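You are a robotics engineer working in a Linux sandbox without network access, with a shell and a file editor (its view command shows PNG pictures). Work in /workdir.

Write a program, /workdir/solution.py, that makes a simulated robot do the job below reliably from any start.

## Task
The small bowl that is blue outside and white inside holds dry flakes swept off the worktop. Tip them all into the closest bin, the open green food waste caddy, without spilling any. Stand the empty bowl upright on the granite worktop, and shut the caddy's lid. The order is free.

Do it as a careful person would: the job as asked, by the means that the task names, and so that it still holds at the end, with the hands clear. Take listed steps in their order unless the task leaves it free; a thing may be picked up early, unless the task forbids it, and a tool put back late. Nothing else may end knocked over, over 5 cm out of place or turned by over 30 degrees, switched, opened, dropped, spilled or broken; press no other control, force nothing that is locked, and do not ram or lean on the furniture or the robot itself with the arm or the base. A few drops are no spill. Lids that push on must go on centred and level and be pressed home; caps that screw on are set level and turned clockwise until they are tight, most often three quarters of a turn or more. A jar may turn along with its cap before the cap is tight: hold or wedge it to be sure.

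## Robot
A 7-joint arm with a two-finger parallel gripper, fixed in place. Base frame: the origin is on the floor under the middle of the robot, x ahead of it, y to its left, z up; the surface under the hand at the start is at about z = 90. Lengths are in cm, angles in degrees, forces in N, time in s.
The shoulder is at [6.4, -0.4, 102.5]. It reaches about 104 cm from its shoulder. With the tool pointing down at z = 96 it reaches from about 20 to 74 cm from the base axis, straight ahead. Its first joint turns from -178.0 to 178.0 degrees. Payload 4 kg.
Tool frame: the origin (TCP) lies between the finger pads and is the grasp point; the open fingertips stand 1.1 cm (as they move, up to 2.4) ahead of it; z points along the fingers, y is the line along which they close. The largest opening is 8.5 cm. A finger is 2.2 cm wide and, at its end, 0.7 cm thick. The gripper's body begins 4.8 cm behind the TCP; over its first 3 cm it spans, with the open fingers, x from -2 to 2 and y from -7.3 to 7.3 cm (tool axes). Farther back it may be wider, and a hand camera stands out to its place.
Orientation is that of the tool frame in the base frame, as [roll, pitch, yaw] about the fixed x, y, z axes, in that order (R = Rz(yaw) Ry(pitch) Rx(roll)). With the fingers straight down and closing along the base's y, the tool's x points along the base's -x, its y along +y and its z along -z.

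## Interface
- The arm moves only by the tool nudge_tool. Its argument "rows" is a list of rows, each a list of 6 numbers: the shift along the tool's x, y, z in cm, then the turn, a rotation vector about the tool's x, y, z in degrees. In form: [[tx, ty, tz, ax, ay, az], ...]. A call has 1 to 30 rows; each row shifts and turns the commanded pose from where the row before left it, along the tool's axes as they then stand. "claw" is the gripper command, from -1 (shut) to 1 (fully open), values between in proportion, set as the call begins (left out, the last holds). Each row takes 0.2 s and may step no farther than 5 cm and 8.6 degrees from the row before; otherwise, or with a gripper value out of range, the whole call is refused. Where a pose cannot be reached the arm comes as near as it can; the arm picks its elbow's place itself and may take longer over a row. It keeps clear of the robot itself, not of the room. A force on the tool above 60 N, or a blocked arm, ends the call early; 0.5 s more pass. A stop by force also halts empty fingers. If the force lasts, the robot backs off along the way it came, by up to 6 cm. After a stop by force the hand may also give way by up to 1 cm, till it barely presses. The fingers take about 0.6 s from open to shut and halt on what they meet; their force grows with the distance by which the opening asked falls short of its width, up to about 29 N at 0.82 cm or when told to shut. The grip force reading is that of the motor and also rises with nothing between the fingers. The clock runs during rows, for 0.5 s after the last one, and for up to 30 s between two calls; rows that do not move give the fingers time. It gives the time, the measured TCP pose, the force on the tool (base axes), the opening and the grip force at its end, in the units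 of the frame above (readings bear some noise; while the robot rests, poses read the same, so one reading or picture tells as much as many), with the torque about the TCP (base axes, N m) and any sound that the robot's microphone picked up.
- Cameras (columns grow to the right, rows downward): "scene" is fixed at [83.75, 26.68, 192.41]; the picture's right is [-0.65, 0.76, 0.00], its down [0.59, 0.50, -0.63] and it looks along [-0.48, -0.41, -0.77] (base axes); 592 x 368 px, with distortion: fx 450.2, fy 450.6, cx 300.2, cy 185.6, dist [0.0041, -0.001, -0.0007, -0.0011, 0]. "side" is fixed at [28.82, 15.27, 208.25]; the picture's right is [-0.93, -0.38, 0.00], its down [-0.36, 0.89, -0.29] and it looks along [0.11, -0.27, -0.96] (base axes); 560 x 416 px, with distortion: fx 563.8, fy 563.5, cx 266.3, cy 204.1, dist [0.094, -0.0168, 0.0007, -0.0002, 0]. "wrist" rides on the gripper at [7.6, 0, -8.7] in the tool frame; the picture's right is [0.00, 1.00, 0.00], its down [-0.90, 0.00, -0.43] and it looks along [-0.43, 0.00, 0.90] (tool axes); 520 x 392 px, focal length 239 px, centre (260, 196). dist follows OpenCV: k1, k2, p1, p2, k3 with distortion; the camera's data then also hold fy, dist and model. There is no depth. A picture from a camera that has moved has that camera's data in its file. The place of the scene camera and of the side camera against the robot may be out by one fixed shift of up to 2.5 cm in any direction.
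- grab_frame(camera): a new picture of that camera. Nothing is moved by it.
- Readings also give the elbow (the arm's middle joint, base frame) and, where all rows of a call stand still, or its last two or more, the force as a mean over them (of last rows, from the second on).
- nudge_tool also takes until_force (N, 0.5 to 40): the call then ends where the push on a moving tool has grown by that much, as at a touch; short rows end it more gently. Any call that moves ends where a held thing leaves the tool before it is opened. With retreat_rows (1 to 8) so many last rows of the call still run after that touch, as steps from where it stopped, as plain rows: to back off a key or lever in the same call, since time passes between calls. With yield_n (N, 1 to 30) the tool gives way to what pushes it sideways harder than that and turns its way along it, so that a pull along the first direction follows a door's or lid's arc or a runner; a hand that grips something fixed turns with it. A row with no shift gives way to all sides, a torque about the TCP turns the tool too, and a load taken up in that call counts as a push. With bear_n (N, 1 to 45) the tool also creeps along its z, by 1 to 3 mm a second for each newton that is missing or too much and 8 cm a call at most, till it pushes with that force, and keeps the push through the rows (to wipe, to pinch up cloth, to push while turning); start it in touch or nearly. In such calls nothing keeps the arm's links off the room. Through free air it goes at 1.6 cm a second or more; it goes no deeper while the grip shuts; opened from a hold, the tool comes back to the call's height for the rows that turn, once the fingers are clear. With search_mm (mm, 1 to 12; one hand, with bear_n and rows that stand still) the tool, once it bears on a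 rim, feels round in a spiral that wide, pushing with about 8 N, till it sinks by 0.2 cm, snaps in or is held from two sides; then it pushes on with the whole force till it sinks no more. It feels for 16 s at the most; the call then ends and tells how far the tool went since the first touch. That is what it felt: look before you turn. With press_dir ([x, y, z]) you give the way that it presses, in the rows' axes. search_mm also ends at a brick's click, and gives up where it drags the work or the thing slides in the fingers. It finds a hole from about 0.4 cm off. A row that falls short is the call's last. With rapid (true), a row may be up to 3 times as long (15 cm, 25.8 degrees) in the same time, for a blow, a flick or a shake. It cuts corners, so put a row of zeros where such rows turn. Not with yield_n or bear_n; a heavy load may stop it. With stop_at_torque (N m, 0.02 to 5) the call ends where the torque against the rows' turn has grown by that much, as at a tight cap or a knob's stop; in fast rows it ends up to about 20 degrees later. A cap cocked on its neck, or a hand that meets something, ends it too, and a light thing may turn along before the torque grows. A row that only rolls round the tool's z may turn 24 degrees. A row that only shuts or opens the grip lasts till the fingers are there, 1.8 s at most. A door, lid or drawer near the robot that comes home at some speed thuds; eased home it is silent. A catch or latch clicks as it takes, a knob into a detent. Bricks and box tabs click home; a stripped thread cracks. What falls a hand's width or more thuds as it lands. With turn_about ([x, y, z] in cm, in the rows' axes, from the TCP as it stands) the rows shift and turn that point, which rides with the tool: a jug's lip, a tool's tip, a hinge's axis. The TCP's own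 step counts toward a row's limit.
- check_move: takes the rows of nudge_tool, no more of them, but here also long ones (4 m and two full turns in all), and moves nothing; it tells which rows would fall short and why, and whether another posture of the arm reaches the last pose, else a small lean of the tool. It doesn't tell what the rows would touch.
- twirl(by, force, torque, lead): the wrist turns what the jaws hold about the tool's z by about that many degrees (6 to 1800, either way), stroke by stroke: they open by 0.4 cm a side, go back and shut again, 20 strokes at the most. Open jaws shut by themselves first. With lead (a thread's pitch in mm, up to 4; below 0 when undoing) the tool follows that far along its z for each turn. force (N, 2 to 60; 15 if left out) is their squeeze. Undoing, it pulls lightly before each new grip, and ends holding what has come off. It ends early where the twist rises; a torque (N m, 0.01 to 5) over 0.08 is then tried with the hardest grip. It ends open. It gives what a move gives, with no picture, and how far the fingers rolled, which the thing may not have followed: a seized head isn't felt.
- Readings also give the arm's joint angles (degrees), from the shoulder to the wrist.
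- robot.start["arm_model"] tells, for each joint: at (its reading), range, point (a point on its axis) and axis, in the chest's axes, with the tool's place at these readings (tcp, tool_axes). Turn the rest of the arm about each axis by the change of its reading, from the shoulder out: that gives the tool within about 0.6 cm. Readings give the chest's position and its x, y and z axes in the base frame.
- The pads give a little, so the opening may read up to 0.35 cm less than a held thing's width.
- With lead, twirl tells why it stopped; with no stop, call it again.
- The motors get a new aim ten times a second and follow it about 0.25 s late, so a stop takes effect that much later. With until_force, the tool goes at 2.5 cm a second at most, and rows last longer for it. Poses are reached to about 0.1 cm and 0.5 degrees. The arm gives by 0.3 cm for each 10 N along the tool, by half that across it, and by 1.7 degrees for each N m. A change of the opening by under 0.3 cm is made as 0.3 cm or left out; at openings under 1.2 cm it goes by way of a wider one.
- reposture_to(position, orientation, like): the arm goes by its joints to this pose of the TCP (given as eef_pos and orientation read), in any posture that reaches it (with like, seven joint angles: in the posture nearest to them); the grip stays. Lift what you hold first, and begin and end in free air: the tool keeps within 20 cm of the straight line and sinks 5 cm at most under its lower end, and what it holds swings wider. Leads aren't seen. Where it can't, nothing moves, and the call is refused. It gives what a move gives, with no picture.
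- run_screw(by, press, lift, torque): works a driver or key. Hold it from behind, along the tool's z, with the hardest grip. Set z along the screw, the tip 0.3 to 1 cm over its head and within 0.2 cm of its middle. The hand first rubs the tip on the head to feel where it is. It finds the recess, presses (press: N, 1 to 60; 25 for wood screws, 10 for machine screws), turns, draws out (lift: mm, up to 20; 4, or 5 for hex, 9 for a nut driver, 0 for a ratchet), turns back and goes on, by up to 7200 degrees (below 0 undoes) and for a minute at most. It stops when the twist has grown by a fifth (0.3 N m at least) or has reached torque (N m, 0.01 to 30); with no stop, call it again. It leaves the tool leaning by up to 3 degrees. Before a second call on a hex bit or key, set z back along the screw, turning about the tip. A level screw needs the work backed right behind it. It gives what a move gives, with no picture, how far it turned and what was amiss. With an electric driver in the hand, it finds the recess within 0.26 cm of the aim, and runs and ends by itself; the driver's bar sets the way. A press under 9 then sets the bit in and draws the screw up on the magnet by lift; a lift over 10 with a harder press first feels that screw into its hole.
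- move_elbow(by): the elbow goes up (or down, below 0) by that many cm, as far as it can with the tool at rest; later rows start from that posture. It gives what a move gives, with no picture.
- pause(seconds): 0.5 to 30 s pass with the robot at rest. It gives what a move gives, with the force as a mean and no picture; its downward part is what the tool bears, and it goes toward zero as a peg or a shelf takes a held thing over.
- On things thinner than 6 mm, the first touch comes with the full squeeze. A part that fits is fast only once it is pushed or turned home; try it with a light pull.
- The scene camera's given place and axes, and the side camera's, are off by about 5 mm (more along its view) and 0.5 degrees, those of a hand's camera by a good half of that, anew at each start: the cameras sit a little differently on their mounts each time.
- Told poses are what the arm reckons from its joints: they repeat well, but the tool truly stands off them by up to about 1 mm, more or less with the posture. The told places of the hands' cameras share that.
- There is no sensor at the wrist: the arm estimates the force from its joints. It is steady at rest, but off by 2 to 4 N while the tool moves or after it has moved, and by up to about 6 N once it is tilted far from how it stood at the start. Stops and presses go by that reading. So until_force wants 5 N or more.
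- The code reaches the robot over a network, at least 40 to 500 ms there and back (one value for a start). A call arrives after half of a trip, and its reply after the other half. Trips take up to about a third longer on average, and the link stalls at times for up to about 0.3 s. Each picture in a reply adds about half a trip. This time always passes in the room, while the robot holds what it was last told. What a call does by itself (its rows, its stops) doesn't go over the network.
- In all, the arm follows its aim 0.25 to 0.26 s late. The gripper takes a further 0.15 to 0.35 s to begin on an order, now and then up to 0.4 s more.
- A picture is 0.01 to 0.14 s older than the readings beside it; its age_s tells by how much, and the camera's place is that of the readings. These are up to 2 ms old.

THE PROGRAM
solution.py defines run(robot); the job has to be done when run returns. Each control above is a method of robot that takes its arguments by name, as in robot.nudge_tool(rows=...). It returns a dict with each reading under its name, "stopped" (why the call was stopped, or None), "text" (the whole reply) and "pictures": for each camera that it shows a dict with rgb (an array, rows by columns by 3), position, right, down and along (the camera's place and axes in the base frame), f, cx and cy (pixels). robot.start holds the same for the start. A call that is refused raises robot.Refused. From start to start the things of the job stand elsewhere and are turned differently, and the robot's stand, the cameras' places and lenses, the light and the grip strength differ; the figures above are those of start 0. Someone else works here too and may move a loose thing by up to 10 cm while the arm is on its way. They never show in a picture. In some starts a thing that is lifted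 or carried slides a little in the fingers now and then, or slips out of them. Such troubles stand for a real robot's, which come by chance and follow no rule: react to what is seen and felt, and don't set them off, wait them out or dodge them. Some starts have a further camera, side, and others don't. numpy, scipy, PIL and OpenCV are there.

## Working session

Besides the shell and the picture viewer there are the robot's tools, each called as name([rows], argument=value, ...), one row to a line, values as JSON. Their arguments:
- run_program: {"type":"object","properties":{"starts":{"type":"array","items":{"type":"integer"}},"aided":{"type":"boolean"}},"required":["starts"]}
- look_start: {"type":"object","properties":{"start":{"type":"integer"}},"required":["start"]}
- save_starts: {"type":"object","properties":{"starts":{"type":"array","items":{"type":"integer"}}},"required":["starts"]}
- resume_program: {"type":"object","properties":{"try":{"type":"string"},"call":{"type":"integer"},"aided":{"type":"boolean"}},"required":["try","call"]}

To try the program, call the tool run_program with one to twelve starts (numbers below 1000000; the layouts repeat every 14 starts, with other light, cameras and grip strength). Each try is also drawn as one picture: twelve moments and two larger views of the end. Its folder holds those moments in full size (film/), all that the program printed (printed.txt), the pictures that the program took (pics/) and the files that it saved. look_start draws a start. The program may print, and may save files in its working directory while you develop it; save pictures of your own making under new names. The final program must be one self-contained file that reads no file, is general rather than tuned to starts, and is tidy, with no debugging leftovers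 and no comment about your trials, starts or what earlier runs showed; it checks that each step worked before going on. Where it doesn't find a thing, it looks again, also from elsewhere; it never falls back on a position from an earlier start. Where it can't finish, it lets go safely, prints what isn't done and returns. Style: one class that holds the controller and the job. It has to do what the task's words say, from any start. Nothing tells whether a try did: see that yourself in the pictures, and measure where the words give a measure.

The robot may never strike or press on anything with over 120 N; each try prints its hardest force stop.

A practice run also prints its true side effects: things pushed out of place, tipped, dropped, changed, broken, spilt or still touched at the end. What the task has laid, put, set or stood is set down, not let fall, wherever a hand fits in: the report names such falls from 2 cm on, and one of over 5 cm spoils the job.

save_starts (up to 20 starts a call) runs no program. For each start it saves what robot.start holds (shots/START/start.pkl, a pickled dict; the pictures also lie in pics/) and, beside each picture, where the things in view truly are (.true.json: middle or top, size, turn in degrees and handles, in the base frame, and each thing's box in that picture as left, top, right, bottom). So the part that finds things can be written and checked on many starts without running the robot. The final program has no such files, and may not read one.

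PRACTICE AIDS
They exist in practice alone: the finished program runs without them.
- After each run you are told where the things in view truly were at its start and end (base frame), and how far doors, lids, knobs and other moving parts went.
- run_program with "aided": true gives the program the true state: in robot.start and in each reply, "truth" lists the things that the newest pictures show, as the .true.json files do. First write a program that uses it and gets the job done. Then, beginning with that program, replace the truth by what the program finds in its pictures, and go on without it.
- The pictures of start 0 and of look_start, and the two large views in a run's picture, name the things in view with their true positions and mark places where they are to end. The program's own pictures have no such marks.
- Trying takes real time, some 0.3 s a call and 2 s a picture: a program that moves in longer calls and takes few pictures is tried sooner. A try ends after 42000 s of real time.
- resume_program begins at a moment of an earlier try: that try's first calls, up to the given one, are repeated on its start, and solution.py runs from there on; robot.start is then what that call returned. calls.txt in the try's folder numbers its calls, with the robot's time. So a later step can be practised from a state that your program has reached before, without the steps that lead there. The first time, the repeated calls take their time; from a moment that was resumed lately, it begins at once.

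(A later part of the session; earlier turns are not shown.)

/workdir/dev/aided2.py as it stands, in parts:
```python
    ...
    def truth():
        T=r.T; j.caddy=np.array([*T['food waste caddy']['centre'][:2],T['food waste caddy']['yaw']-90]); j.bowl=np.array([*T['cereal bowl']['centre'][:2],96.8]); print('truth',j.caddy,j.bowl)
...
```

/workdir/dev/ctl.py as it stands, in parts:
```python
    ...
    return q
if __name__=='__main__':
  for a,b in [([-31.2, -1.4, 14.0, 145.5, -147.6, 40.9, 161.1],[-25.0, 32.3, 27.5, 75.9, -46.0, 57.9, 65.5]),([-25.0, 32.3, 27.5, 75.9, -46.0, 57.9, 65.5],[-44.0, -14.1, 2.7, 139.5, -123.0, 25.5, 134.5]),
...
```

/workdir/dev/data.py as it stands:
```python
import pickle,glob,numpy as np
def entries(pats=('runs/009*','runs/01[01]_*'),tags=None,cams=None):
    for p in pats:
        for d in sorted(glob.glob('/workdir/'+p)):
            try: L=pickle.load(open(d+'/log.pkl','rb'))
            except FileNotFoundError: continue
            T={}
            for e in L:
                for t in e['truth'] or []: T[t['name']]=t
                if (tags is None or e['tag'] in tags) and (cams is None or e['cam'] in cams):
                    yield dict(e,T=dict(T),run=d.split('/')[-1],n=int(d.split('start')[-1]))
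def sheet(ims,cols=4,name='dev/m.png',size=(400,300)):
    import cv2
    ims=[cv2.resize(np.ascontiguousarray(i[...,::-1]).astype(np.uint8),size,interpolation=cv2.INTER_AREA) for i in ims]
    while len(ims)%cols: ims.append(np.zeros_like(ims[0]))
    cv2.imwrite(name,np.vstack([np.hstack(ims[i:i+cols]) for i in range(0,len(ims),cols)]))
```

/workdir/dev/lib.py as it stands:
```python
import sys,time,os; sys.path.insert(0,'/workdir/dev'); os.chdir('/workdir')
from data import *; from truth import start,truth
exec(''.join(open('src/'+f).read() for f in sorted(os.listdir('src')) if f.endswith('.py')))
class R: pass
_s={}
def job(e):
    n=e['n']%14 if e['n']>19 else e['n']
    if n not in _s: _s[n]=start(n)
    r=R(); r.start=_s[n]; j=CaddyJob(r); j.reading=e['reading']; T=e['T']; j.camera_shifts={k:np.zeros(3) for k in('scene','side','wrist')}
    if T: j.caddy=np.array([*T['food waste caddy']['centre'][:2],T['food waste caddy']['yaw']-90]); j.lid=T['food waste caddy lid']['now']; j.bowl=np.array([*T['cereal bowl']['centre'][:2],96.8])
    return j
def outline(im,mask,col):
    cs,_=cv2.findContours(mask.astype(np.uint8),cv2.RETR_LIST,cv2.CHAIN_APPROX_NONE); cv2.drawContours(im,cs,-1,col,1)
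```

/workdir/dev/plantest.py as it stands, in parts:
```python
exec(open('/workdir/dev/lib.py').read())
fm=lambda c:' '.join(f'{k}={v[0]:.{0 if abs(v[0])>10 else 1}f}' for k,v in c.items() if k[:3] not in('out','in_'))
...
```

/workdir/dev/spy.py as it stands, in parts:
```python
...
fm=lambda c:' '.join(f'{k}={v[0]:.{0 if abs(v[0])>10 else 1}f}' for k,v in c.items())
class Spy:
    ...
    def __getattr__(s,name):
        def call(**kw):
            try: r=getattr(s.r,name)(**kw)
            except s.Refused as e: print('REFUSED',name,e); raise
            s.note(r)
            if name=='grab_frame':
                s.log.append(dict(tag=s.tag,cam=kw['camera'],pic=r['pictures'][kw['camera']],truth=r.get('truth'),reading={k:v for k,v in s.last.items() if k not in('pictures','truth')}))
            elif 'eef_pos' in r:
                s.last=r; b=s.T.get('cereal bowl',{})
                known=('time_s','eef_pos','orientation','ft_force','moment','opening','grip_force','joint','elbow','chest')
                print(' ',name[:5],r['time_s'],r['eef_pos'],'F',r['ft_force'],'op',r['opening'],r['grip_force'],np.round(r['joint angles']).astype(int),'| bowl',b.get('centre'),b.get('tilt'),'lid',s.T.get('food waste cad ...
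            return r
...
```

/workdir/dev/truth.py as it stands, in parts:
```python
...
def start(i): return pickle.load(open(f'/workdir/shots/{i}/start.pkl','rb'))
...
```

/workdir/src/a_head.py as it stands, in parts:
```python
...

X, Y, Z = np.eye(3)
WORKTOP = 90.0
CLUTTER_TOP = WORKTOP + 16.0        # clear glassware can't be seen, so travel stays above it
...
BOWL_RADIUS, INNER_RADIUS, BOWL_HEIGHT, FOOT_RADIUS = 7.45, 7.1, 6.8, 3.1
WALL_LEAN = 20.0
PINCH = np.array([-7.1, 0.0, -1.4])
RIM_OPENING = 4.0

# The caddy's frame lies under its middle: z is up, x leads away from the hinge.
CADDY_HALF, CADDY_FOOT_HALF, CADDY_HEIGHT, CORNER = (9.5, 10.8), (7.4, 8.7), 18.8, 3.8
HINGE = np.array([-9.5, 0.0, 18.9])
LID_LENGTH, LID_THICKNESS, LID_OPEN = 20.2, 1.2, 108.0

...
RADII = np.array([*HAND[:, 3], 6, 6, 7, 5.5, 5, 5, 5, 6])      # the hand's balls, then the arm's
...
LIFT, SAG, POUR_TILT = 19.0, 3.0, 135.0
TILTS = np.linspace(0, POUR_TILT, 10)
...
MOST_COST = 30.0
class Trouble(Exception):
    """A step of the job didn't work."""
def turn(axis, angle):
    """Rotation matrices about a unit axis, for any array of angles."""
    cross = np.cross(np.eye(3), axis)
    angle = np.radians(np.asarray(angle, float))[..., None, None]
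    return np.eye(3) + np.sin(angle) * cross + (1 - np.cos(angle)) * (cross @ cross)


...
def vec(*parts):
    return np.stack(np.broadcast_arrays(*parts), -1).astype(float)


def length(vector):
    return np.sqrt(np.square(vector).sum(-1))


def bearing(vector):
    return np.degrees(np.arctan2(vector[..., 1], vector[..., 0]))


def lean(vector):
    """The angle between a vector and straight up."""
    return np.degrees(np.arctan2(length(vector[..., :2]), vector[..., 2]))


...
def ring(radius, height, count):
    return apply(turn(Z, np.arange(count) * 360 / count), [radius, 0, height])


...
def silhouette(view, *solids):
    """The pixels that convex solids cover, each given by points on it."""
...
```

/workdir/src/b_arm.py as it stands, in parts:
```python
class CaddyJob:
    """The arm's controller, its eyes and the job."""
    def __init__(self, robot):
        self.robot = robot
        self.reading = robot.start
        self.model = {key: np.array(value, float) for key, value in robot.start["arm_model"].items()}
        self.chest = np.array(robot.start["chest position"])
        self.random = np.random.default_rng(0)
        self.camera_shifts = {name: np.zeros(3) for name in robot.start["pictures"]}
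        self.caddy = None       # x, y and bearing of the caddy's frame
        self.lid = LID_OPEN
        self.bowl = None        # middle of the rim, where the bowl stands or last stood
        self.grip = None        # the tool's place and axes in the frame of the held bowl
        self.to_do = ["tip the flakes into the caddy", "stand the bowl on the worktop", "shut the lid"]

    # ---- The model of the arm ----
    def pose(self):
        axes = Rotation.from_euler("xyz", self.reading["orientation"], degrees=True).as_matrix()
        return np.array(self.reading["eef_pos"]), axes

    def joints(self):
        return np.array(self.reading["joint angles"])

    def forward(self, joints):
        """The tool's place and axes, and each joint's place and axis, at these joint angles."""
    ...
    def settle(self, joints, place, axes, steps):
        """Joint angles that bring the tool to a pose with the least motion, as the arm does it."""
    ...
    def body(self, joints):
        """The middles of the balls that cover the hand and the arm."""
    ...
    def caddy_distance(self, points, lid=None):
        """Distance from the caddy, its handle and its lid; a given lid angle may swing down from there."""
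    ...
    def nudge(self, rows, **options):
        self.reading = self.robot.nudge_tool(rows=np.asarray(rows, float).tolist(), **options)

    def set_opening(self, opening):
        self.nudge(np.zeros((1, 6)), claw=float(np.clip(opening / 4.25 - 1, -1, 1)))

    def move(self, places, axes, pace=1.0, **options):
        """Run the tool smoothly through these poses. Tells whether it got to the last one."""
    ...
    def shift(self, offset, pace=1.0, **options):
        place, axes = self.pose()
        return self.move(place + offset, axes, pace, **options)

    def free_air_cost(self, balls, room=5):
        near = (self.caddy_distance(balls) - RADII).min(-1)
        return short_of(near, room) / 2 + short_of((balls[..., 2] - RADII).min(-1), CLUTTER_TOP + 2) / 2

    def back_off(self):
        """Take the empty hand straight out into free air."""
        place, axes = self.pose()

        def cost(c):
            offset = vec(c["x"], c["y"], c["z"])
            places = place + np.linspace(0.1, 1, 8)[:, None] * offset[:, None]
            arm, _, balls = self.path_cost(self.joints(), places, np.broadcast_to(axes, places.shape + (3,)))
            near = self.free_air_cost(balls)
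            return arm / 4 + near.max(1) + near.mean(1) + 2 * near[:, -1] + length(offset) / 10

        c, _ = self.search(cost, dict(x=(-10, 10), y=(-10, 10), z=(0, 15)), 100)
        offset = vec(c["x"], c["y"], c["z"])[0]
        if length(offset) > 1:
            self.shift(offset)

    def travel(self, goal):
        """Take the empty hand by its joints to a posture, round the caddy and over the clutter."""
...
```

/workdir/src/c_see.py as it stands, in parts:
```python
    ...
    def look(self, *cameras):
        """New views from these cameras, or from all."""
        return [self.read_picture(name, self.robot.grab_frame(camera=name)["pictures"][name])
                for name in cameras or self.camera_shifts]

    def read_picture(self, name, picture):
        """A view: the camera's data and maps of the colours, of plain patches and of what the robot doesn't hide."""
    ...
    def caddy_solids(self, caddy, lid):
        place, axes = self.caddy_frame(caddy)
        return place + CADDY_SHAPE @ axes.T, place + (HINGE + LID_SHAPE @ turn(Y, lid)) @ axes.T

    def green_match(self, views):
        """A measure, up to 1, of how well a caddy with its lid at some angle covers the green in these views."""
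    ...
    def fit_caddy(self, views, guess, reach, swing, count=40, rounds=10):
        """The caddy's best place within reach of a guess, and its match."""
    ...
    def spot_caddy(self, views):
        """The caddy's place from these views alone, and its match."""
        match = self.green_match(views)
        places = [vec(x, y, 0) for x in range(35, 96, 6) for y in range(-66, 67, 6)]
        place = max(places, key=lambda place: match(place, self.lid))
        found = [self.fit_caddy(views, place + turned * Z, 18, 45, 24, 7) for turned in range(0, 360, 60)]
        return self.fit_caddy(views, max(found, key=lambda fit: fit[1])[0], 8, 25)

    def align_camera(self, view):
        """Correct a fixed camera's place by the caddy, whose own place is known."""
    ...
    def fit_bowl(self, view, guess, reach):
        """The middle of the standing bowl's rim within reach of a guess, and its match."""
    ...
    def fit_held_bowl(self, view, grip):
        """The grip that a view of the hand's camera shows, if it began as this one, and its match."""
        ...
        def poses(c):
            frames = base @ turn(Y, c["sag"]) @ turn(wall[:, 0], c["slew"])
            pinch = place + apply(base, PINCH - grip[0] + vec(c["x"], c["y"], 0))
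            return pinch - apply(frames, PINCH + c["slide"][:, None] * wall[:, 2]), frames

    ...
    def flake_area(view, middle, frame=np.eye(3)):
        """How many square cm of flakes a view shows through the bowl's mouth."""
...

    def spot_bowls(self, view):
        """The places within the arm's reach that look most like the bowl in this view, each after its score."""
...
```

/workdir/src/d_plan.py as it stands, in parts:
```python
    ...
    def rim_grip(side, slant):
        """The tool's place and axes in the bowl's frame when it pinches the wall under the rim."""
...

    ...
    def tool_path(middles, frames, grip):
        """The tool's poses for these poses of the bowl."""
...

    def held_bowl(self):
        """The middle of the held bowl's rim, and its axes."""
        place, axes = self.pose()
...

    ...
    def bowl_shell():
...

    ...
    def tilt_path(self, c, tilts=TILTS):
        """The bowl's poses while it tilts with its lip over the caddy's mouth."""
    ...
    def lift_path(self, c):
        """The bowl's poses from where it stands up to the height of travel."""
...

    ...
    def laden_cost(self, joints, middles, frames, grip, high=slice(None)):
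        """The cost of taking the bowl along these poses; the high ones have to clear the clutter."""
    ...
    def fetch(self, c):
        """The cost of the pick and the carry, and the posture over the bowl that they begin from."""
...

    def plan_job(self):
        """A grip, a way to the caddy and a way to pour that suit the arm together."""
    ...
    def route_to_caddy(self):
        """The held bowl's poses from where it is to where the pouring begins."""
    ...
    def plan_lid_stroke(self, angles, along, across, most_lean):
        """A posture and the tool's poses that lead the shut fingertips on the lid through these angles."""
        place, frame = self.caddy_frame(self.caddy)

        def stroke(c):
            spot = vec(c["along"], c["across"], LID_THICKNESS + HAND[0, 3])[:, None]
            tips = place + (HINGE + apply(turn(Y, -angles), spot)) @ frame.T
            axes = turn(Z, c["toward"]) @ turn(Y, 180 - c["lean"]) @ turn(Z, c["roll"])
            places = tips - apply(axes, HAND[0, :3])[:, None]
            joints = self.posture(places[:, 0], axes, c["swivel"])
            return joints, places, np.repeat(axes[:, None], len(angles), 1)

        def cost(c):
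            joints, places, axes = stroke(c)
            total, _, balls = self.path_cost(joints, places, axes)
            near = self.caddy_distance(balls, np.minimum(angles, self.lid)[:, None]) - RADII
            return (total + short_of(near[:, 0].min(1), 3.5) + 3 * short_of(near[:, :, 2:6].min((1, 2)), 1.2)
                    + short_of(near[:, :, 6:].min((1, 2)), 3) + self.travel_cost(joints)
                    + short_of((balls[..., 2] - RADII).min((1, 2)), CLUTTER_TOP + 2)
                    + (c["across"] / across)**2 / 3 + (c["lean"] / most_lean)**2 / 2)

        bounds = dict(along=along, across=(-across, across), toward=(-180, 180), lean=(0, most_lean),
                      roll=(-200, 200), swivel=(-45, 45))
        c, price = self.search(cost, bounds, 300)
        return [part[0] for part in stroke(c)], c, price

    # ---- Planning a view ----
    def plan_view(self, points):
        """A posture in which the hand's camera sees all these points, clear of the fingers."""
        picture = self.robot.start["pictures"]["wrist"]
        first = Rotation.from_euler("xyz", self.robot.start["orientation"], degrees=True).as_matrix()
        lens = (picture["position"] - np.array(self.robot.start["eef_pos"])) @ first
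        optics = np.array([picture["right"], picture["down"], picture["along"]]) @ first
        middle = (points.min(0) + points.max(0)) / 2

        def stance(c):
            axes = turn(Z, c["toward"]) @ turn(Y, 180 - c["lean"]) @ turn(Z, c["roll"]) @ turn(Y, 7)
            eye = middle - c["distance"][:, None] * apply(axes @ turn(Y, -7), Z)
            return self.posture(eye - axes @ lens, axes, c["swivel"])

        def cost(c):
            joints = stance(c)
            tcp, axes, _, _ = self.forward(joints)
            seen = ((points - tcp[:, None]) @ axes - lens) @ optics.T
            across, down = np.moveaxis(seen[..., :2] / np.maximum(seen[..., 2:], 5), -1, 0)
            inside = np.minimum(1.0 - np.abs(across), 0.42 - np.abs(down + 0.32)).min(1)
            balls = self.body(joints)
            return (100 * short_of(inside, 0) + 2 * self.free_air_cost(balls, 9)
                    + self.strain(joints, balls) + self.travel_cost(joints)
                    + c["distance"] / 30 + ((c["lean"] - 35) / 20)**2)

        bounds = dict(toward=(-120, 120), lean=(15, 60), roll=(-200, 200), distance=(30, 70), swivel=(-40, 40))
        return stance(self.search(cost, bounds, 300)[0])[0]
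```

```bash
cd /workdir && cat > src/e_job.py <<'E'

    # ---- Finding the things and keeping track of them ----

    def face(self, points):
        """Take the empty hand to where its camera sees these points."""
        self.back_off()
        self.travel(self.plan_view(points))

    def sweep(self):
        """Views of the worktop: first from here, then from one stance after another."""
        yield self.look()
        for y in (-40, -5, 30):
            self.face(ring(20, 0, 8) + [62, y, WORKTOP])
            yield self.look()

    def find_caddy(self):
        for views in self.sweep():
            self.caddy, match = self.spot_caddy(views)
            if match < 0.5:
                continue
            self.face(np.concatenate(self.caddy_solids(self.caddy, self.lid))[::3])
            caddy, match = self.fit_caddy(self.look("wrist"), self.caddy, 14, 40)
            if match > 0.7:
                self.caddy = caddy
                for name in self.camera_shifts.keys() - {"wrist"}:
                    self.align_camera(*self.look(name))
                self.caddy, _ = self.fit_caddy(self.look(), self.caddy, 4, 12)
                return
        raise Trouble("no open green caddy is to be seen")

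    def find_bowl(self):
        for views in self.sweep():
            score, place = max((found for view in views for found in self.spot_bowls(view)), key=lambda found: found[0])
            if score > 0.85:
                self.bowl = place
                return
        raise Trouble("the bowl isn't to be seen upright on the worktop")

    def watch_caddy(self):
        """Check the caddy's place. Tells whether it has moved."""
        views = self.look()
        before = self.green_match(views)(self.caddy, self.lid)
        caddy, match = self.fit_caddy(views, self.caddy, 16, 50)
        caddy, match = self.fit_caddy(views, caddy, 5, 15)
        moved = match > max(before + 0.04, 0.7) and length((caddy - self.caddy) / [1, 1, 5]) > 1
        if moved:
            self.caddy = caddy
        return moved

    def watch_lid(self):
        """Check the lid's angle. Tells whether the lid is down."""
        match = self.green_match(self.look())
        angle = max(range(LID_AJAR, LID_OPEN + 1, 5), key=lambda lid: match(self.caddy, lid))
        if match(self.caddy, angle) > match(self.caddy, self.lid) + 0.06:
            self.lid = angle
        return self.lid < 20

    def watch_standing_bowl(self):
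        """Check the bowl's place from the hand. Tells how far off it was, which is endless if it isn't seen."""
        place, match = self.fit_bowl(*self.look("wrist"), self.bowl, 13)
        if match < 0.45:
            return np.inf
        off, self.bowl = length(place - self.bowl), place
        return off

    def watch_held_bowl(self):
        """Check how the bowl sits in the fingers. Tells whether it has slid."""
        if self.reading["opening"] < 0.1:
            self.grip = None
            raise Trouble("the bowl slipped out of the fingers")
        grip, match = self.fit_held_bowl(*self.look("wrist"), self.first_grip)
        old, new = ((self.bowl_shell() - place) @ axes for place, axes in (self.grip, grip))
        slid = match > 0.35 and length(new - old).mean() > 1.1
        if slid:
            self.grip = grip
        return slid

    def flakes_left(self):
        """Make sure that the bowl stands upright on the worktop. Tells whether there are flakes in it."""
        if self.watch_standing_bowl() > 5:
            self.back_off()
            self.find_bowl()
            self.face(self.bowl + self.bowl_shell())
            if self.watch_standing_bowl() > 13:
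                raise Trouble("the bowl isn't to be seen upright on the worktop")
        self.to_do.discard(STAND)
        return self.flake_area(*self.look("wrist"), self.bowl) > FLAKE_AREA

    # ---- The bowl ----

    def go(self, posture):
        if not self.travel(posture):
            raise Trouble("the arm found no free way")

    def reach_over_bowl(self):
        """Plan the bowl's way and take the hand to its beginning."""
        self.back_off()
        self.set_opening(RIM_OPENING)
        for _ in range(4):
            self.watch_caddy()
            self.plan, price = self.plan_job()
            if price > MOST_COST:
                raise Trouble("the arm has no safe way to pour")
            self.go(self.fetch(self.plan)[1][0])
            off = self.watch_standing_bowl()
            if off < 3 and not self.watch_caddy():
                return
            if off > 13:
                self.find_bowl()
        raise Trouble("the bowl isn't where it was seen")

    def pick_bowl(self):
        """Come down astride the rim along the bowl's wall, and pinch the wall."""
        grip = self.rim_grip(self.plan["side"][0], self.plan["slant"][0])
        middles, frames = (part[0] for part in self.lift_path(self.plan))
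        places, axes = self.tool_path(middles, frames, grip)
        near = places[0] + 6 * frames[0] @ UP_THE_WALL
        if not self.move([places[2], near], axes[:2], 0.7) or self.watch_standing_bowl() > 1.2:
            self.move(places[-1], axes[-1], 0.7)
            raise Trouble("the bowl isn't under the fingers")
        astride = self.move(places[0] + self.bowl - middles[0], axes[0], 0.4) and self.watch_standing_bowl() < 1.4
        if astride:
            self.set_opening(0)
        if not astride or not 0.6 < self.reading["opening"] < 2:
            self.leave_bowl(frames[0])
            raise Trouble("the fingers missed the bowl's wall")
        self.grip = self.first_grip = grip
        self.bowl = vec(*self.held_bowl()[0][:2], self.bowl[2])
        self.to_do.add(STAND)
        self.lead(*(part[0, 1:] for part in self.lift_path(self.plan)), 0.6)
        self.watch_held_bowl()
        self.watch_caddy()

    def lead(self, middles, frames, pace):
        """Take the held bowl through these poses. Tells whether it got to the last one."""
        return self.move(*self.tool_path(middles, frames, self.grip), pace)

    def carry(self, route):
        """Take the held bowl along a route, which is planned anew whenever something has shifted."""
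        for _ in range(6):
            middles, frames = route()
            distance = length(np.diff(middles, axis=0)).sum()
            for leg in np.array_split(np.arange(len(middles)), 1 + distance // 25):
                arrived = self.lead(middles[leg], frames[leg], 0.8)
                if self.watch_held_bowl() | self.watch_caddy() or not arrived:
                    break
            else:
                return
        raise Trouble("the bowl's way is blocked")

    def pour(self, fussy):
        """Tip the bowl over the caddy till it is seen to be empty. If fussy, give up a grip that has slid far."""
        def route():
            swing = np.degrees(Rotation.from_matrix(self.grip[1] @ self.first_grip[1].T).magnitude())
            if fussy and (swing > 20 or self.reading["opening"] < 0.6):
                raise Trouble("the bowl slid in the fingers")
            return self.route_to_caddy()

        for effort in range(3):
            self.carry(route)
            if self.watch_lid():
                raise Trouble("the caddy's lid is down")
            self.tip(effort)
            self.watch_held_bowl()
            if self.flake_area(*self.look("wrist"), *self.held_bowl()) < FLAKE_AREA:
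                self.to_do.discard(TIP)
                return
        raise Trouble("flakes are left in the bowl")

    def tip(self, effort):
        """Tilt the bowl, shake the last flakes off its lip and level it again."""
        for extra in range(8 * effort, -1, -4):
            path = self.tilt_path(self.plan, np.append(TILTS[:-1], POUR_TILT + extra))
            if self.laden_cost(self.joints(), *path, self.grip)[0] < MOST_COST / 2:
                break
        middles, frames = (part[0] for part in path)
        going = self.lead(middles[:5], frames[:5], 0.8)
        if self.watch_held_bowl():
            going &= self.laden_cost(self.joints(), middles[None, 4:], frames[None, 4:], self.grip)[0][0] < MOST_COST
        if going and not self.watch_caddy() and self.lead(middles[4:], frames[4:], 0.5):
            jerk = np.append((1.2 + effort) * self.grip[1][2], np.zeros(3))
            self.nudge([-jerk, jerk] * 2)
        reached = np.abs(lean(frames[..., 2]) - lean(self.held_bowl()[1][:, 2])).argmin()
        self.lead(middles[reached::-1], frames[reached::-1], 1.0)

    def put_back(self):
        """Stand the bowl where it stood: lower it till the worktop bears it, then let go."""
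        self.carry(self.route_back)
        self.shift((2 - self.foot_height()) * Z, 0.4)
        for _ in range(3):
            self.shift(-(max(self.foot_height(), 0) + 1.2) * Z, 0.06, until_force=5)
            self.watch_held_bowl()
            if self.foot_height() < 0.8:
                break
        middle, frame = self.held_bowl()
        self.bowl, self.grip = vec(*middle[:2], self.bowl[2]), None
        self.leave_bowl(frame)

    def foot_height(self):
        middle, frame = self.held_bowl()
        return middle[2] + (self.bowl_shell() @ frame[2]).min() - WORKTOP

    def leave_bowl(self, frame):
        self.set_opening(RIM_OPENING)
        place, axes = self.pose()
        rise = vec(self.plan["lift_x"][0], self.plan["lift_y"][0], LIFT)
        self.move([place + 5 * frame @ UP_THE_WALL, place + rise], [axes, axes], 0.6)

    def empty_bowl(self):
        self.find_bowl()
        for attempt in range(6):
            try:
                self.reach_over_bowl()
                self.pick_bowl()
                self.pour(fussy=attempt < 2)
            except Trouble as trouble:
                print(f"Setback: {trouble}.")
            try:
                if self.grip is not None:
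                    self.put_back()
            except Trouble:
                if self.grip is not None:
                    raise
            if not self.flakes_left():
                return
            self.to_do.add(TIP)
        raise Trouble("the bowl couldn't be emptied")

    # ---- The lid ----

    def reach_lid(self, *stroke):
        """Take the shut fingers to the beginning of a stroke on the lid. Gives the stroke's poses."""
        self.watch_caddy()
        for _ in range(3):
            self.back_off()
            posture, places, axes = self.plan_lid_stroke(*stroke)
            self.go(posture)
            if not self.watch_caddy():
                return places, axes
        raise Trouble("the caddy isn't where it was seen")

    def push_lid_over(self):
        self.move(*self.reach_lid(np.linspace(self.lid + 16, max(self.lid - 46, 10), 8), (12, 17.5), 7, 85), 0.3)
        if not self.watch_lid():
            raise Trouble("the lid is still up")

    def press_lid_home(self):
        """Press on the lid a little harder each time, till its catch clicks."""
        places, axes = self.reach_lid(np.linspace(22, 0, 3), (14, 15), 3, 40)
        idle = self.reading["ft_force"][2]
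        for height in np.arange(1.2, -3, -0.3):
            self.move(places[-1] + height * Z, axes[-1], 0.25)
            if self.clicked or self.reading["stopped"] or self.reading["ft_force"][2] - idle > MOST_PRESS:
                break
        self.move(places[0], axes[0], 0.5)
        self.back_off(room=14)
        if not (self.clicked and self.watch_lid()):
            raise Trouble("the lid's catch didn't take")

    def shut_lid(self):
        self.set_opening(0)
        self.clicked = False
        for _ in range(3):
            try:
                if not self.watch_lid():
                    self.push_lid_over()
                self.press_lid_home()
                self.to_do.discard(SHUT)
                return
            except Trouble as trouble:
                print(f"Setback: {trouble}.")
        raise Trouble("the lid couldn't be shut")

    # ---- The whole job ----

    def let_go(self):
        """Set down what is held and take the hand clear."""
        try:
            if self.grip is not None:
                self.put_back()
            self.back_off(room=14)
        except (Trouble, self.robot.Refused) as trouble:
            print(f"The hand stays where it is: {trouble}.")

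    def run(self):
        try:
            self.find_caddy()
            self.empty_bowl()
            self.shut_lid()
        except (Trouble, self.robot.Refused) as trouble:
            print(f"Giving up: {trouble}.")
            self.let_go()
        print("Not done: " + "; ".join(sorted(self.to_do)) + "." if self.to_do else "The job is done.")


def run(robot):
    CaddyJob(robot).run()
E
python3 - <<'E'
s=open('/workdir/src/a_head.py').read()
s=s.replace("LID_LENGTH, LID_THICKNESS, LID_OPEN = 20.2, 1.2, 108.0","LID_LENGTH, LID_THICKNESS, LID_OPEN, LID_AJAR = 20.2, 1.2, 108, 3\nMOST_PRESS = 50.0")
s=s.replace("RIM_OPENING = 4.0\n","RIM_OPENING = 4.0\nFLAKE_AREA = 0.15                   # square cm; one flake shows as more\n")
s=s.replace("WALL_LEAN = 20.0\n","WALL_LEAN = 20.0\nUP_THE_WALL = np.array([-np.sin(np.radians(WALL_LEAN)), 0, np.cos(np.radians(WALL_LEAN))])\n")
s=s.replace("X, Y, Z = np.eye(3)\n",'''TIP, STAND, SHUT = "tip the flakes into the caddy", "stand the bowl on the worktop", "shut the caddy's lid"

X, Y, Z = np.eye(3)
''')
open('/workdir/src/a_head.py','w').write(s)
s=open('/workdir/src/b_arm.py').read()
s=s.replace('''        self.to_do = ["tip the flakes into the caddy", "stand the bowl on the worktop", "shut the lid"]
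''','''        self.first_grip = None  # the same before any slide
        self.plan = {}          # the choices that make up the bowl's way
        self.clicked = False
        self.to_do = {TIP, STAND, SHUT}
''')
s=s.replace('''.tolist(), **options)

    def set_opening''','''.tolist(), **options)
        self.clicked |= "click" in str(self.reading.get("heard"))

    def set_opening''')
s=s.replace("def back_off(self):","def back_off(self, room=5):").replace("near = self.free_air_cost(balls)\n            return arm / 4","near = self.free_air_cost(balls, room)\n            return arm / 4")
open('/workdir/src/b_arm.py','w').write(s)
s=open('/workdir/src/d_plan.py').read()
s=s.replace('''        return [part[0] for part in stroke(c)], c, price
''','''        if price > MOST_COST:
            raise Trouble("the arm can't get at the lid")
        return [part[0] for part in stroke(c)]
''')
open('/workdir/src/d_plan.py','w').write(s)
E
cat > dev/trace.py <<'E'

_run=run
def run(robot):
    r=Spy(robot); np.set_printoptions(precision=1,suppress=True)
    def short(x):
        if isinstance(x,dict): return fm({k:v for k,v in x.items() if str(k)[:3] not in('out','in_')}) if 'place' not in x else 'view'
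        if isinstance(x,(tuple,list)): return '('+', '.join(short(y) for y in x)+')'
        if isinstance(x,np.ndarray): return str(x) if x.size<8 else '..'
        return '%.2f'%x if isinstance(x,float) else str(x)
    def wrapm(name,show):
        raw=CaddyJob.__dict__[name]; static=isinstance(raw,staticmethod); f=getattr(CaddyJob,name)
        def g(*a,**k):
            old=r.tag; r.tag=name
            if not show: print('>>',name)
            try: out=f(*a,**k)
            finally: r.tag=old
            if show and not(show==2 and not out): print('   #',name,short(out))
            return out
        setattr(CaddyJob,name,staticmethod(g) if static else g)
    for n in 'find_caddy find_bowl reach_over_bowl pick_bowl pour tip put_back flakes_left push_lid_over press_lid_home let_go'.split(): wrapm(n,0)
    for n in 'spot_caddy watch_standing_bowl fit_held_bowl plan_job revise_plan watch_lid'.split(): wrapm(n,1)
    for n in 'watch_caddy watch_held_bowl'.split(): wrapm(n,2)
    j=CaddyJob(r)
    try: j.run(); print('end',j.caddy,j.bowl)
    finally: pickle.dump(r.log,open('log.pkl','wb')); print(' '*3000)
E
cat > dev/mock.py <<'E'
exec(open('/workdir/dev/lib.py').read())
# kinematic mock with flat-shaded pictures, for smoke tests of the logic
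class Mock:
    class Refused(Exception): pass
    def __init__(s,n,events=None,bowl_off=(0,0),caddy_off=(0,0,0),side=True):
        s.start=dict(start(n)); T=truth(n)
        if not side: s.start['pictures']={k:v for k,v in s.start['pictures'].items() if k!='side'}
        s.j=j=CaddyJob(s); s.q=j.joints(); s.op=8.5; s.full=True; s.events=events or (lambda m:None); s.n=0; s.t=0
        j.caddy=np.array([*T['food waste caddy']['centre'][:2],T['food waste caddy']['yaw']-90])+caddy_off; s.bowl=(np.array([*T['cereal bowl']['centre'][:2],96.8])+[*bowl_off,0],np.eye(3))
        p,A=j.pose(); w=s.start['pictures']['wrist']; s.lens=(w['position']-p)@A; s.opt=np.array([w['right'],w['down'],w['along']])@A; s.near=[99,99]; s.held=0; s.lim=99
        s.noise=np.random.default_rng(0).integers(60,220,(500,600,1)).repeat(3,2).astype(np.uint8)
    def rd(s,**k):
        p,A,_,_=s.j.forward(s.q); s.j.reading=dict(dict(stopped=None,eef_pos=p.tolist(),orientation=Rotation.from_matrix(A).as_euler('xyz',degrees=True).tolist(),opening=s.op,ft_force=[0,0,0],text=''),**{'joint angles':s.q.tolist()},**k); return s.j.reading
    def step(s):
        j=s.j; s.rd(); b=j.body(s.q); d=j.caddy_distance(b)-RADII; lo,hi=j.model['range'].T; s.lim=min(s.lim,(s.q-lo).min(),(hi-s.q).min())
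        if s.op==0 and d[0]<.3:
            if j.lid>50: j.lid=3
            elif b[0,2]<111.7: j.lid=0; return 'click'
        elif s.op>0: s.near[0]=min(s.near[0],d.min()) if s.n>3 else 99
        if j.grip is not None:
            s.bowl=j.held_bowl(); s.near[1]=min(s.near[1],j.caddy_distance(s.bowl[0]+j.bowl_shell()@s.bowl[1].T).min())
            if lean(s.bowl[1][:,2])>125: s.full=False
    def nudge_tool(s,rows,claw=None,until_force=None):
        j=s.j; s.n+=1; rows=np.array(rows); assert 0<len(rows)<=30 and length(rows[:,:3]).max()<=5 and length(rows[:,3:]).max()<=8.6,rows
        p,A=j.pose(); out={}; s.t+=.2*len(rows)+.6; s.held+=(.2*len(rows)+.6)*(j.grip is not None)
        if claw is not None:
            s.op=(claw+1)*4.25; j.grip=None; s.bowl=(vec(*s.bowl[0][:2],96.8),np.eye(3))
            if claw==-1 and abs(length(p-s.bowl[0])-7.3)<1.5: s.op=1.2; F=turn(Z,bearing(s.bowl[0]-p)); j.grip=((p-s.bowl[0])@F,F.T@A)
        for r in rows:
            p=p+A@r[:3]; A=A@Rotation.from_rotvec(r[3:],degrees=True).as_matrix(); s.q=np.clip(j.settle(s.q,p,A,4),*j.model['range'].T)
            if s.step(): out['heard']='click'
            if length(j.pose()[0]-p)>1: print('   SHORT',s.q.round()); break
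            if until_force and j.grip is not None and j.foot_height()<0: out['stopped']='force'; break
        s.events(s); return s.rd(**out)
    def reposture_to(s,position,orientation,like):
        q0=s.q; s.n+=1; s.t+=np.abs(like-q0).max()/19+.6
        for u in np.linspace(0,1,10): s.q=q0+u*(like-q0); s.step()
        s.events(s); return s.rd()
    def grab_frame(s,camera):
        j=s.j; pic=dict(s.start['pictures'][camera]); p,A=j.pose()
        if camera=='wrist': pic['position']=p+A@s.lens; pic['right'],pic['down'],pic['along']=s.opt@A.T
        v=j.read_picture(camera,pic); im=s.noise[:v['size'][0],:v['size'][1]].copy(); m,F=s.bowl
        def caddy(): im[silhouette(v,*j.caddy_solids(j.caddy,j.lid))]=(50,110,50)
        def bowl():
            im[silhouette(v,m+j.bowl_shell()@F.T)]=(30,70,160)
            if (v['place']-m)@F[:,2]>0:
                mouth=silhouette(v,m+ring(7.25,0,60)@F.T); im[mouth]=235
                if s.full: im[mouth&silhouette(v,m+ring(3.3,-5,12)@F.T)]=(170,110,30)
        for f in (caddy,bowl)[::1 if length(v['place']-m)<length(v['place']-[*j.caddy[:2],105]) else -1]: f()
        im[~v['shown']]=40; pic['rgb']=im; return dict(pictures={camera:pic})
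def go(n,**k):
    m=Mock(n,**k); t=time.time(); run(m); print('  start',n,'near',np.round(m.near,1),'lim %.0f'%m.lim,'held %.0fs robot %.0fs cpu %.0fs'%(m.held,m.t,time.time()-t),flush=True)
if __name__=='__main__':
    for n in sys.argv[1:]: go(int(n))
E
export OMP_NUM_THREADS=1 OPENBLAS_NUM_THREADS=1; python3 dev/mock.py 0 1
```

```text
The job is done.
  start 0 near [4.6 4. ] lim 4 held 34s robot 81s cpu 25s
The job is done.
  start 1 near [3.5 3. ] lim 6 held 38s robot 81s cpu 24s
```

```bash
cd /workdir && cat > dev/build.sh <<'E'
#!/bin/sh
cd /workdir
if [ "$1" = trace ]; then cat src/*.py dev/spy.py dev/trace.py > solution.py; else cat src/*.py > solution.py; fi
python3 -c "exec(open('solution.py').read())"
E
chmod +x dev/build.sh; dev/build.sh trace
```

```text
(no output)
```

run_program(starts=[11,4,100], aided=true)

```text
start 11: the program ran to its end; ended at 128 s after 110 calls; force stops 0; side effects: none; picture: runs/016_start11/film.png
truly, at the start (base frame, cm): cereal bowl middle [54.6, -46.0, 93.4], turned 0.0 degrees; food waste caddy middle [63.8, -7.8, 99.4], turned 101.0 degrees; island worktop top [97.0, 23.0, 90.0], turned -90.0 degrees; food waste caddy lid middle [51.0, -10.4, 117.9], turned to 108.0 degrees (shut 0.0, open 108.0); food waste caddy handle middle [54.6, -9.6, 105.3], turned to -94.0 degrees (shut -94.0, open 94.0); banana peel middle [83.2, 28.4, 93.6], turned -90.0 degrees; foot end of the peeled banana middle [83.8, 24.2, 94.2], turned 104.0 degrees
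truly, at the end (base frame, cm): cereal bowl middle [54.0, -46.2, 93.4], turned -8.0 degrees; food waste caddy middle [63.8, -7.8, 99.4], turned 101.0 degrees; island worktop top [97.0, 23.0, 90.0], turned -90.0 degrees; food waste caddy lid middle [63.9, -7.8, 109.5], turned to -0.0 degrees (shut 0.0, open 108.0); food waste caddy handle middle [54.6, -9.6, 105.3], turned to -94.0 degrees (shut -94.0, open 94.0)
truly, parts that move: food waste caddy lid turns from 0 (shut) to 108 (open) degrees: 108 at the start, -0 to 108 on the way, -0 at the end; food waste caddy handle turns from -94 (shut) to 94 (open) degrees: -94 at the start, -94 to -94 on the way, -94 at the end; dial turns from 0 (shut) to 355 (open) degrees: 0 at the start, 0 to 0 on the way, 0 at the end; top island storage unit drawer slides from 0 (shut) to 475 (open) mm: 0 at the start, 0 to 0 on the way, 0 at the end

start 4: the program ran to its end; ended at 146 s after 120 calls; force stops 0; side effects: none; picture: runs/016_start4/film.png
truly, at the start (base frame, cm): cereal bowl middle [66.9, -33.7, 93.4], turned -36.0 degrees; food waste caddy middle [63.0, 12.9, 99.4], turned -11.0 degrees; island worktop top [107.0, 23.0, 90.0], turned -90.0 degrees; food waste caddy lid middle [65.5, 25.7, 117.9], turned to 108.0 degrees (shut 0.0, open 108.0); food waste caddy handle middle [64.8, 22.1, 105.3], turned to -94.0 degrees (shut -94.0, open 94.0)
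truly, at the end (base frame, cm): cereal bowl middle [66.2, -33.3, 93.4], turned -38.0 degrees; food waste caddy middle [63.0, 12.9, 99.4], turned -11.0 degrees; island worktop top [107.0, 23.0, 90.0], turned -90.0 degrees; food waste caddy lid middle [63.0, 12.8, 109.5], turned to -0.0 degrees (shut 0.0, open 108.0); food waste caddy handle middle [64.8, 22.1, 105.3], turned to -94.0 degrees (shut -94.0, open 94.0)
truly, parts that move: food waste caddy lid turns from 0 (shut) to 108 (open) degrees: 108 at the start, -0 to 108 on the way, -0 at the end; food waste caddy handle turns from -94 (shut) to 94 (open) degrees: -94 at the start, -94 to -94 on the way, -94 at the end; top island storage unit drawer slides from 0 (shut) to 475 (open) mm: 0 at the start, 0 to 0 on the way, 0 at the end; dial turns from 0 (shut) to 355 (open) degrees: 0 at the start, 0 to 0 on the way, 0 at the end

start 100: the program ran to its end; ended at 143 s after 105 calls; force stops 0; side effects: none; picture: runs/016_start100/film.png
truly, at the start (base frame, cm): cereal bowl middle [61.6, -40.3, 93.4], turned 110.0 degrees; food waste caddy middle [59.5, -9.2, 99.4], turned 81.0 degrees; island worktop top [107.0, 23.0, 90.0], turned -90.0 degrees; food waste caddy lid middle [46.6, -7.2, 117.9], turned to 108.0 degrees (shut 0.0, open 108.0); food waste caddy handle middle [50.3, -7.7, 105.3], turned to -94.0 degrees (shut -94.0, open 94.0)
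truly, at the end (base frame, cm): cereal bowl middle [62.1, -40.4, 93.4], turned 113.0 degrees; food waste caddy middle [59.5, -9.2, 99.4], turned 81.0 degrees; island worktop top [107.0, 23.0, 90.0], turned -90.0 degrees; food waste caddy lid middle [59.6, -9.2, 109.5], turned to -0.0 degrees (shut 0.0, open 108.0); food waste caddy handle middle [50.3, -7.7, 105.3], turned to -94.0 degrees (shut -94.0, open 94.0)
truly, parts that move: food waste caddy lid turns from 0 (shut) to 108 (open) degrees: 108 at the start, -0 to 108 on the way, -0 at the end; food waste caddy handle turns from -94 (shut) to 94 (open) degrees: -94 at the start, -94 to -94 on the way, -94 at the end; dial turns from 0 (shut) to 355 (open) degrees: 0 at the start, 0 to 0 on the way, 0 at the end; top island storage unit drawer slides from 0 (shut) to 475 (open) mm: 0 at the start, 0 to 0 on the way, 0 at the end; kitchen scale tare button slides from 0 (shut) to 2 (open) mm: -0 at the start, -0 to -0 on the way, -0 at the end; second island storage unit drawer slides from 0 (shut) to 475 (open) mm: 0 at the start, 0 to 0 on the way, 0 at the end
```

```bash
cd /workdir && cat > dev/pr.sh <<'E'
#!/bin/sh
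# compact view of a printed log
sed -E 's/\[ ?-?[0-9]+( +-?[0-9]+){6}\] \|//; s/\[.mean force[^]]*\].\]//; s/stopped in row ([0-9]+): (.{40}).*/STOP \1 \2/; s/ lid 108.0//; s/, /,/g' $1/printed.txt | grep -v '^ *$' | cut -c1-190
E
chmod +x dev/pr.sh; dev/pr.sh runs/016_start11 | sed -n '/pick_bowl/,/push_lid/p'; grep -hE "Setback|done|watch_held" runs/016_start{4,100}/printed.txt
```

```text
>> pick_bowl
  nudge 39.9 [46.2,-50.76,101.34] F [-0.2,-2.1,-1.1] op 3.96 0.2  bowl [54.6,-46.0,93.4] 0  
   # watch_standing_bowl 0.18
  nudge 42.1 [48.08,-49.95,95.8] F [0.6,-2.1,0.5] op 3.96 0.0  bowl [54.6,-46.0,93.4] 0  
   # watch_standing_bowl 0.46
  nudge 43.9 [48.11,-49.91,95.87] F [1.2,0.3,0.0] op 1.25 20.9  bowl [54.5,-46.2,93.5] 2  
  nudge 46.5 [47.69,-48.68,114.71] F [0.3,-2.3,-3.5] op 1.27 20.2  bowl [53.6,-44.9,111.2] 9  
   # fit_held_bowl (([-7.3  0.4 -1.1],..),0.73)
>> pour
   # revise_plan 1.76
  nudge 50.8 [55.38,-36.47,124.47] F [-0.5,-4.0,-4.5] op 1.27 20.5  bowl [60.1,-31.2,121.0] 9  
   # fit_held_bowl (([-7.8  0.5 -0.2],..),0.61)
   # watch_held_bowl True
   # revise_plan 1.40
  nudge 55.5 [59.99,-23.55,126.18] F [-0.8,-0.2,-4.7] op 1.27 21.0  bowl [62.0,-16.5,123.2] 4  
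   # fit_held_bowl (([-7.2  0.4 -1. ],..),0.64)
   # watch_lid False
>> tip
  nudge 61.1 [61.79,-16.16,128.89] F [0.6,-4.1,-4.9] op 1.27 20.9  bowl [62.1,-15.1,121.1] 63  
   # fit_held_bowl (([-7.6  0.5 -0.9],..),0.72)
  nudge 68.0 [66.53,1.73,124.4] F [3.1,-0.1,0.5] op 1.2 21.0  bowl [65.6,-4.5,120.0] 123  
  nudge 69.5 [66.53,1.73,124.39] F [3.7,-1.0,0.4] op 1.25 20.3  bowl [65.4,-3.6,119.4] 113  
  nudge 74.8 [59.98,-23.6,126.14] F [-0.3,-0.7,-4.2] op 1.13 21.0  bowl [62.7,-16.3,123.9] 6  
   # fit_held_bowl (([-7.7  0.5 -0.2],..),0.75)
   # watch_held_bowl True
>> put_back
   # revise_plan 1.52
  nudge 78.3 [53.45,-36.11,121.89] F [0.2,0.6,-4.3] op 1.13 20.5  bowl [59.0,-31.3,118.6] 3  
   # fit_held_bowl (([-8.   0.5  0.2],..),0.71)
  nudge 83.0 [47.11,-48.8,101.25] F [-0.1,-1.8,-3.6] op 1.13 21.0  bowl [54.0,-46.2,97.9] 3  
   # fit_held_bowl (([-7.5  0.5 -0.3],..),0.77)
  nudge 86.2 [47.06,-48.79,98.54] F [0.8,-1.7,-2.2] op 1.13 20.7  bowl [54.0,-46.2,95.3] 4  
  nudge 89.5 [47.01,-48.85,96.57] F [0.1,-3.2,-4.2] op 1.13 20.8  bowl [53.9,-46.1,93.5] 2 STOP 13 the force on the tool changed by as much
   # fit_held_bowl (([-7.7  0.5 -0.1],..),0.77)
  nudge 91.2 [47.06,-48.84,96.52] F [0.5,-1.7,-2.9] op 4.01 0.1  bowl [54.0,-46.2,93.4] 0  
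  nudge 94.0 [46.99,-48.52,115.55] F [1.6,-0.9,-1.9] op 4.01 0.1  bowl [54.0,-46.2,93.4] 0  
>> flakes_left
   # watch_standing_bowl 0.58
  nudge 96.1 [46.98,-48.52,115.54] F [1.7,-0.9,-2.0] op 0.0 17.2  bowl [54.0,-46.2,93.4] 0  
   # watch_lid False
>> push_lid_over
   # watch_held_bowl True
   # watch_held_bowl True
The job is done.
The job is done.
```

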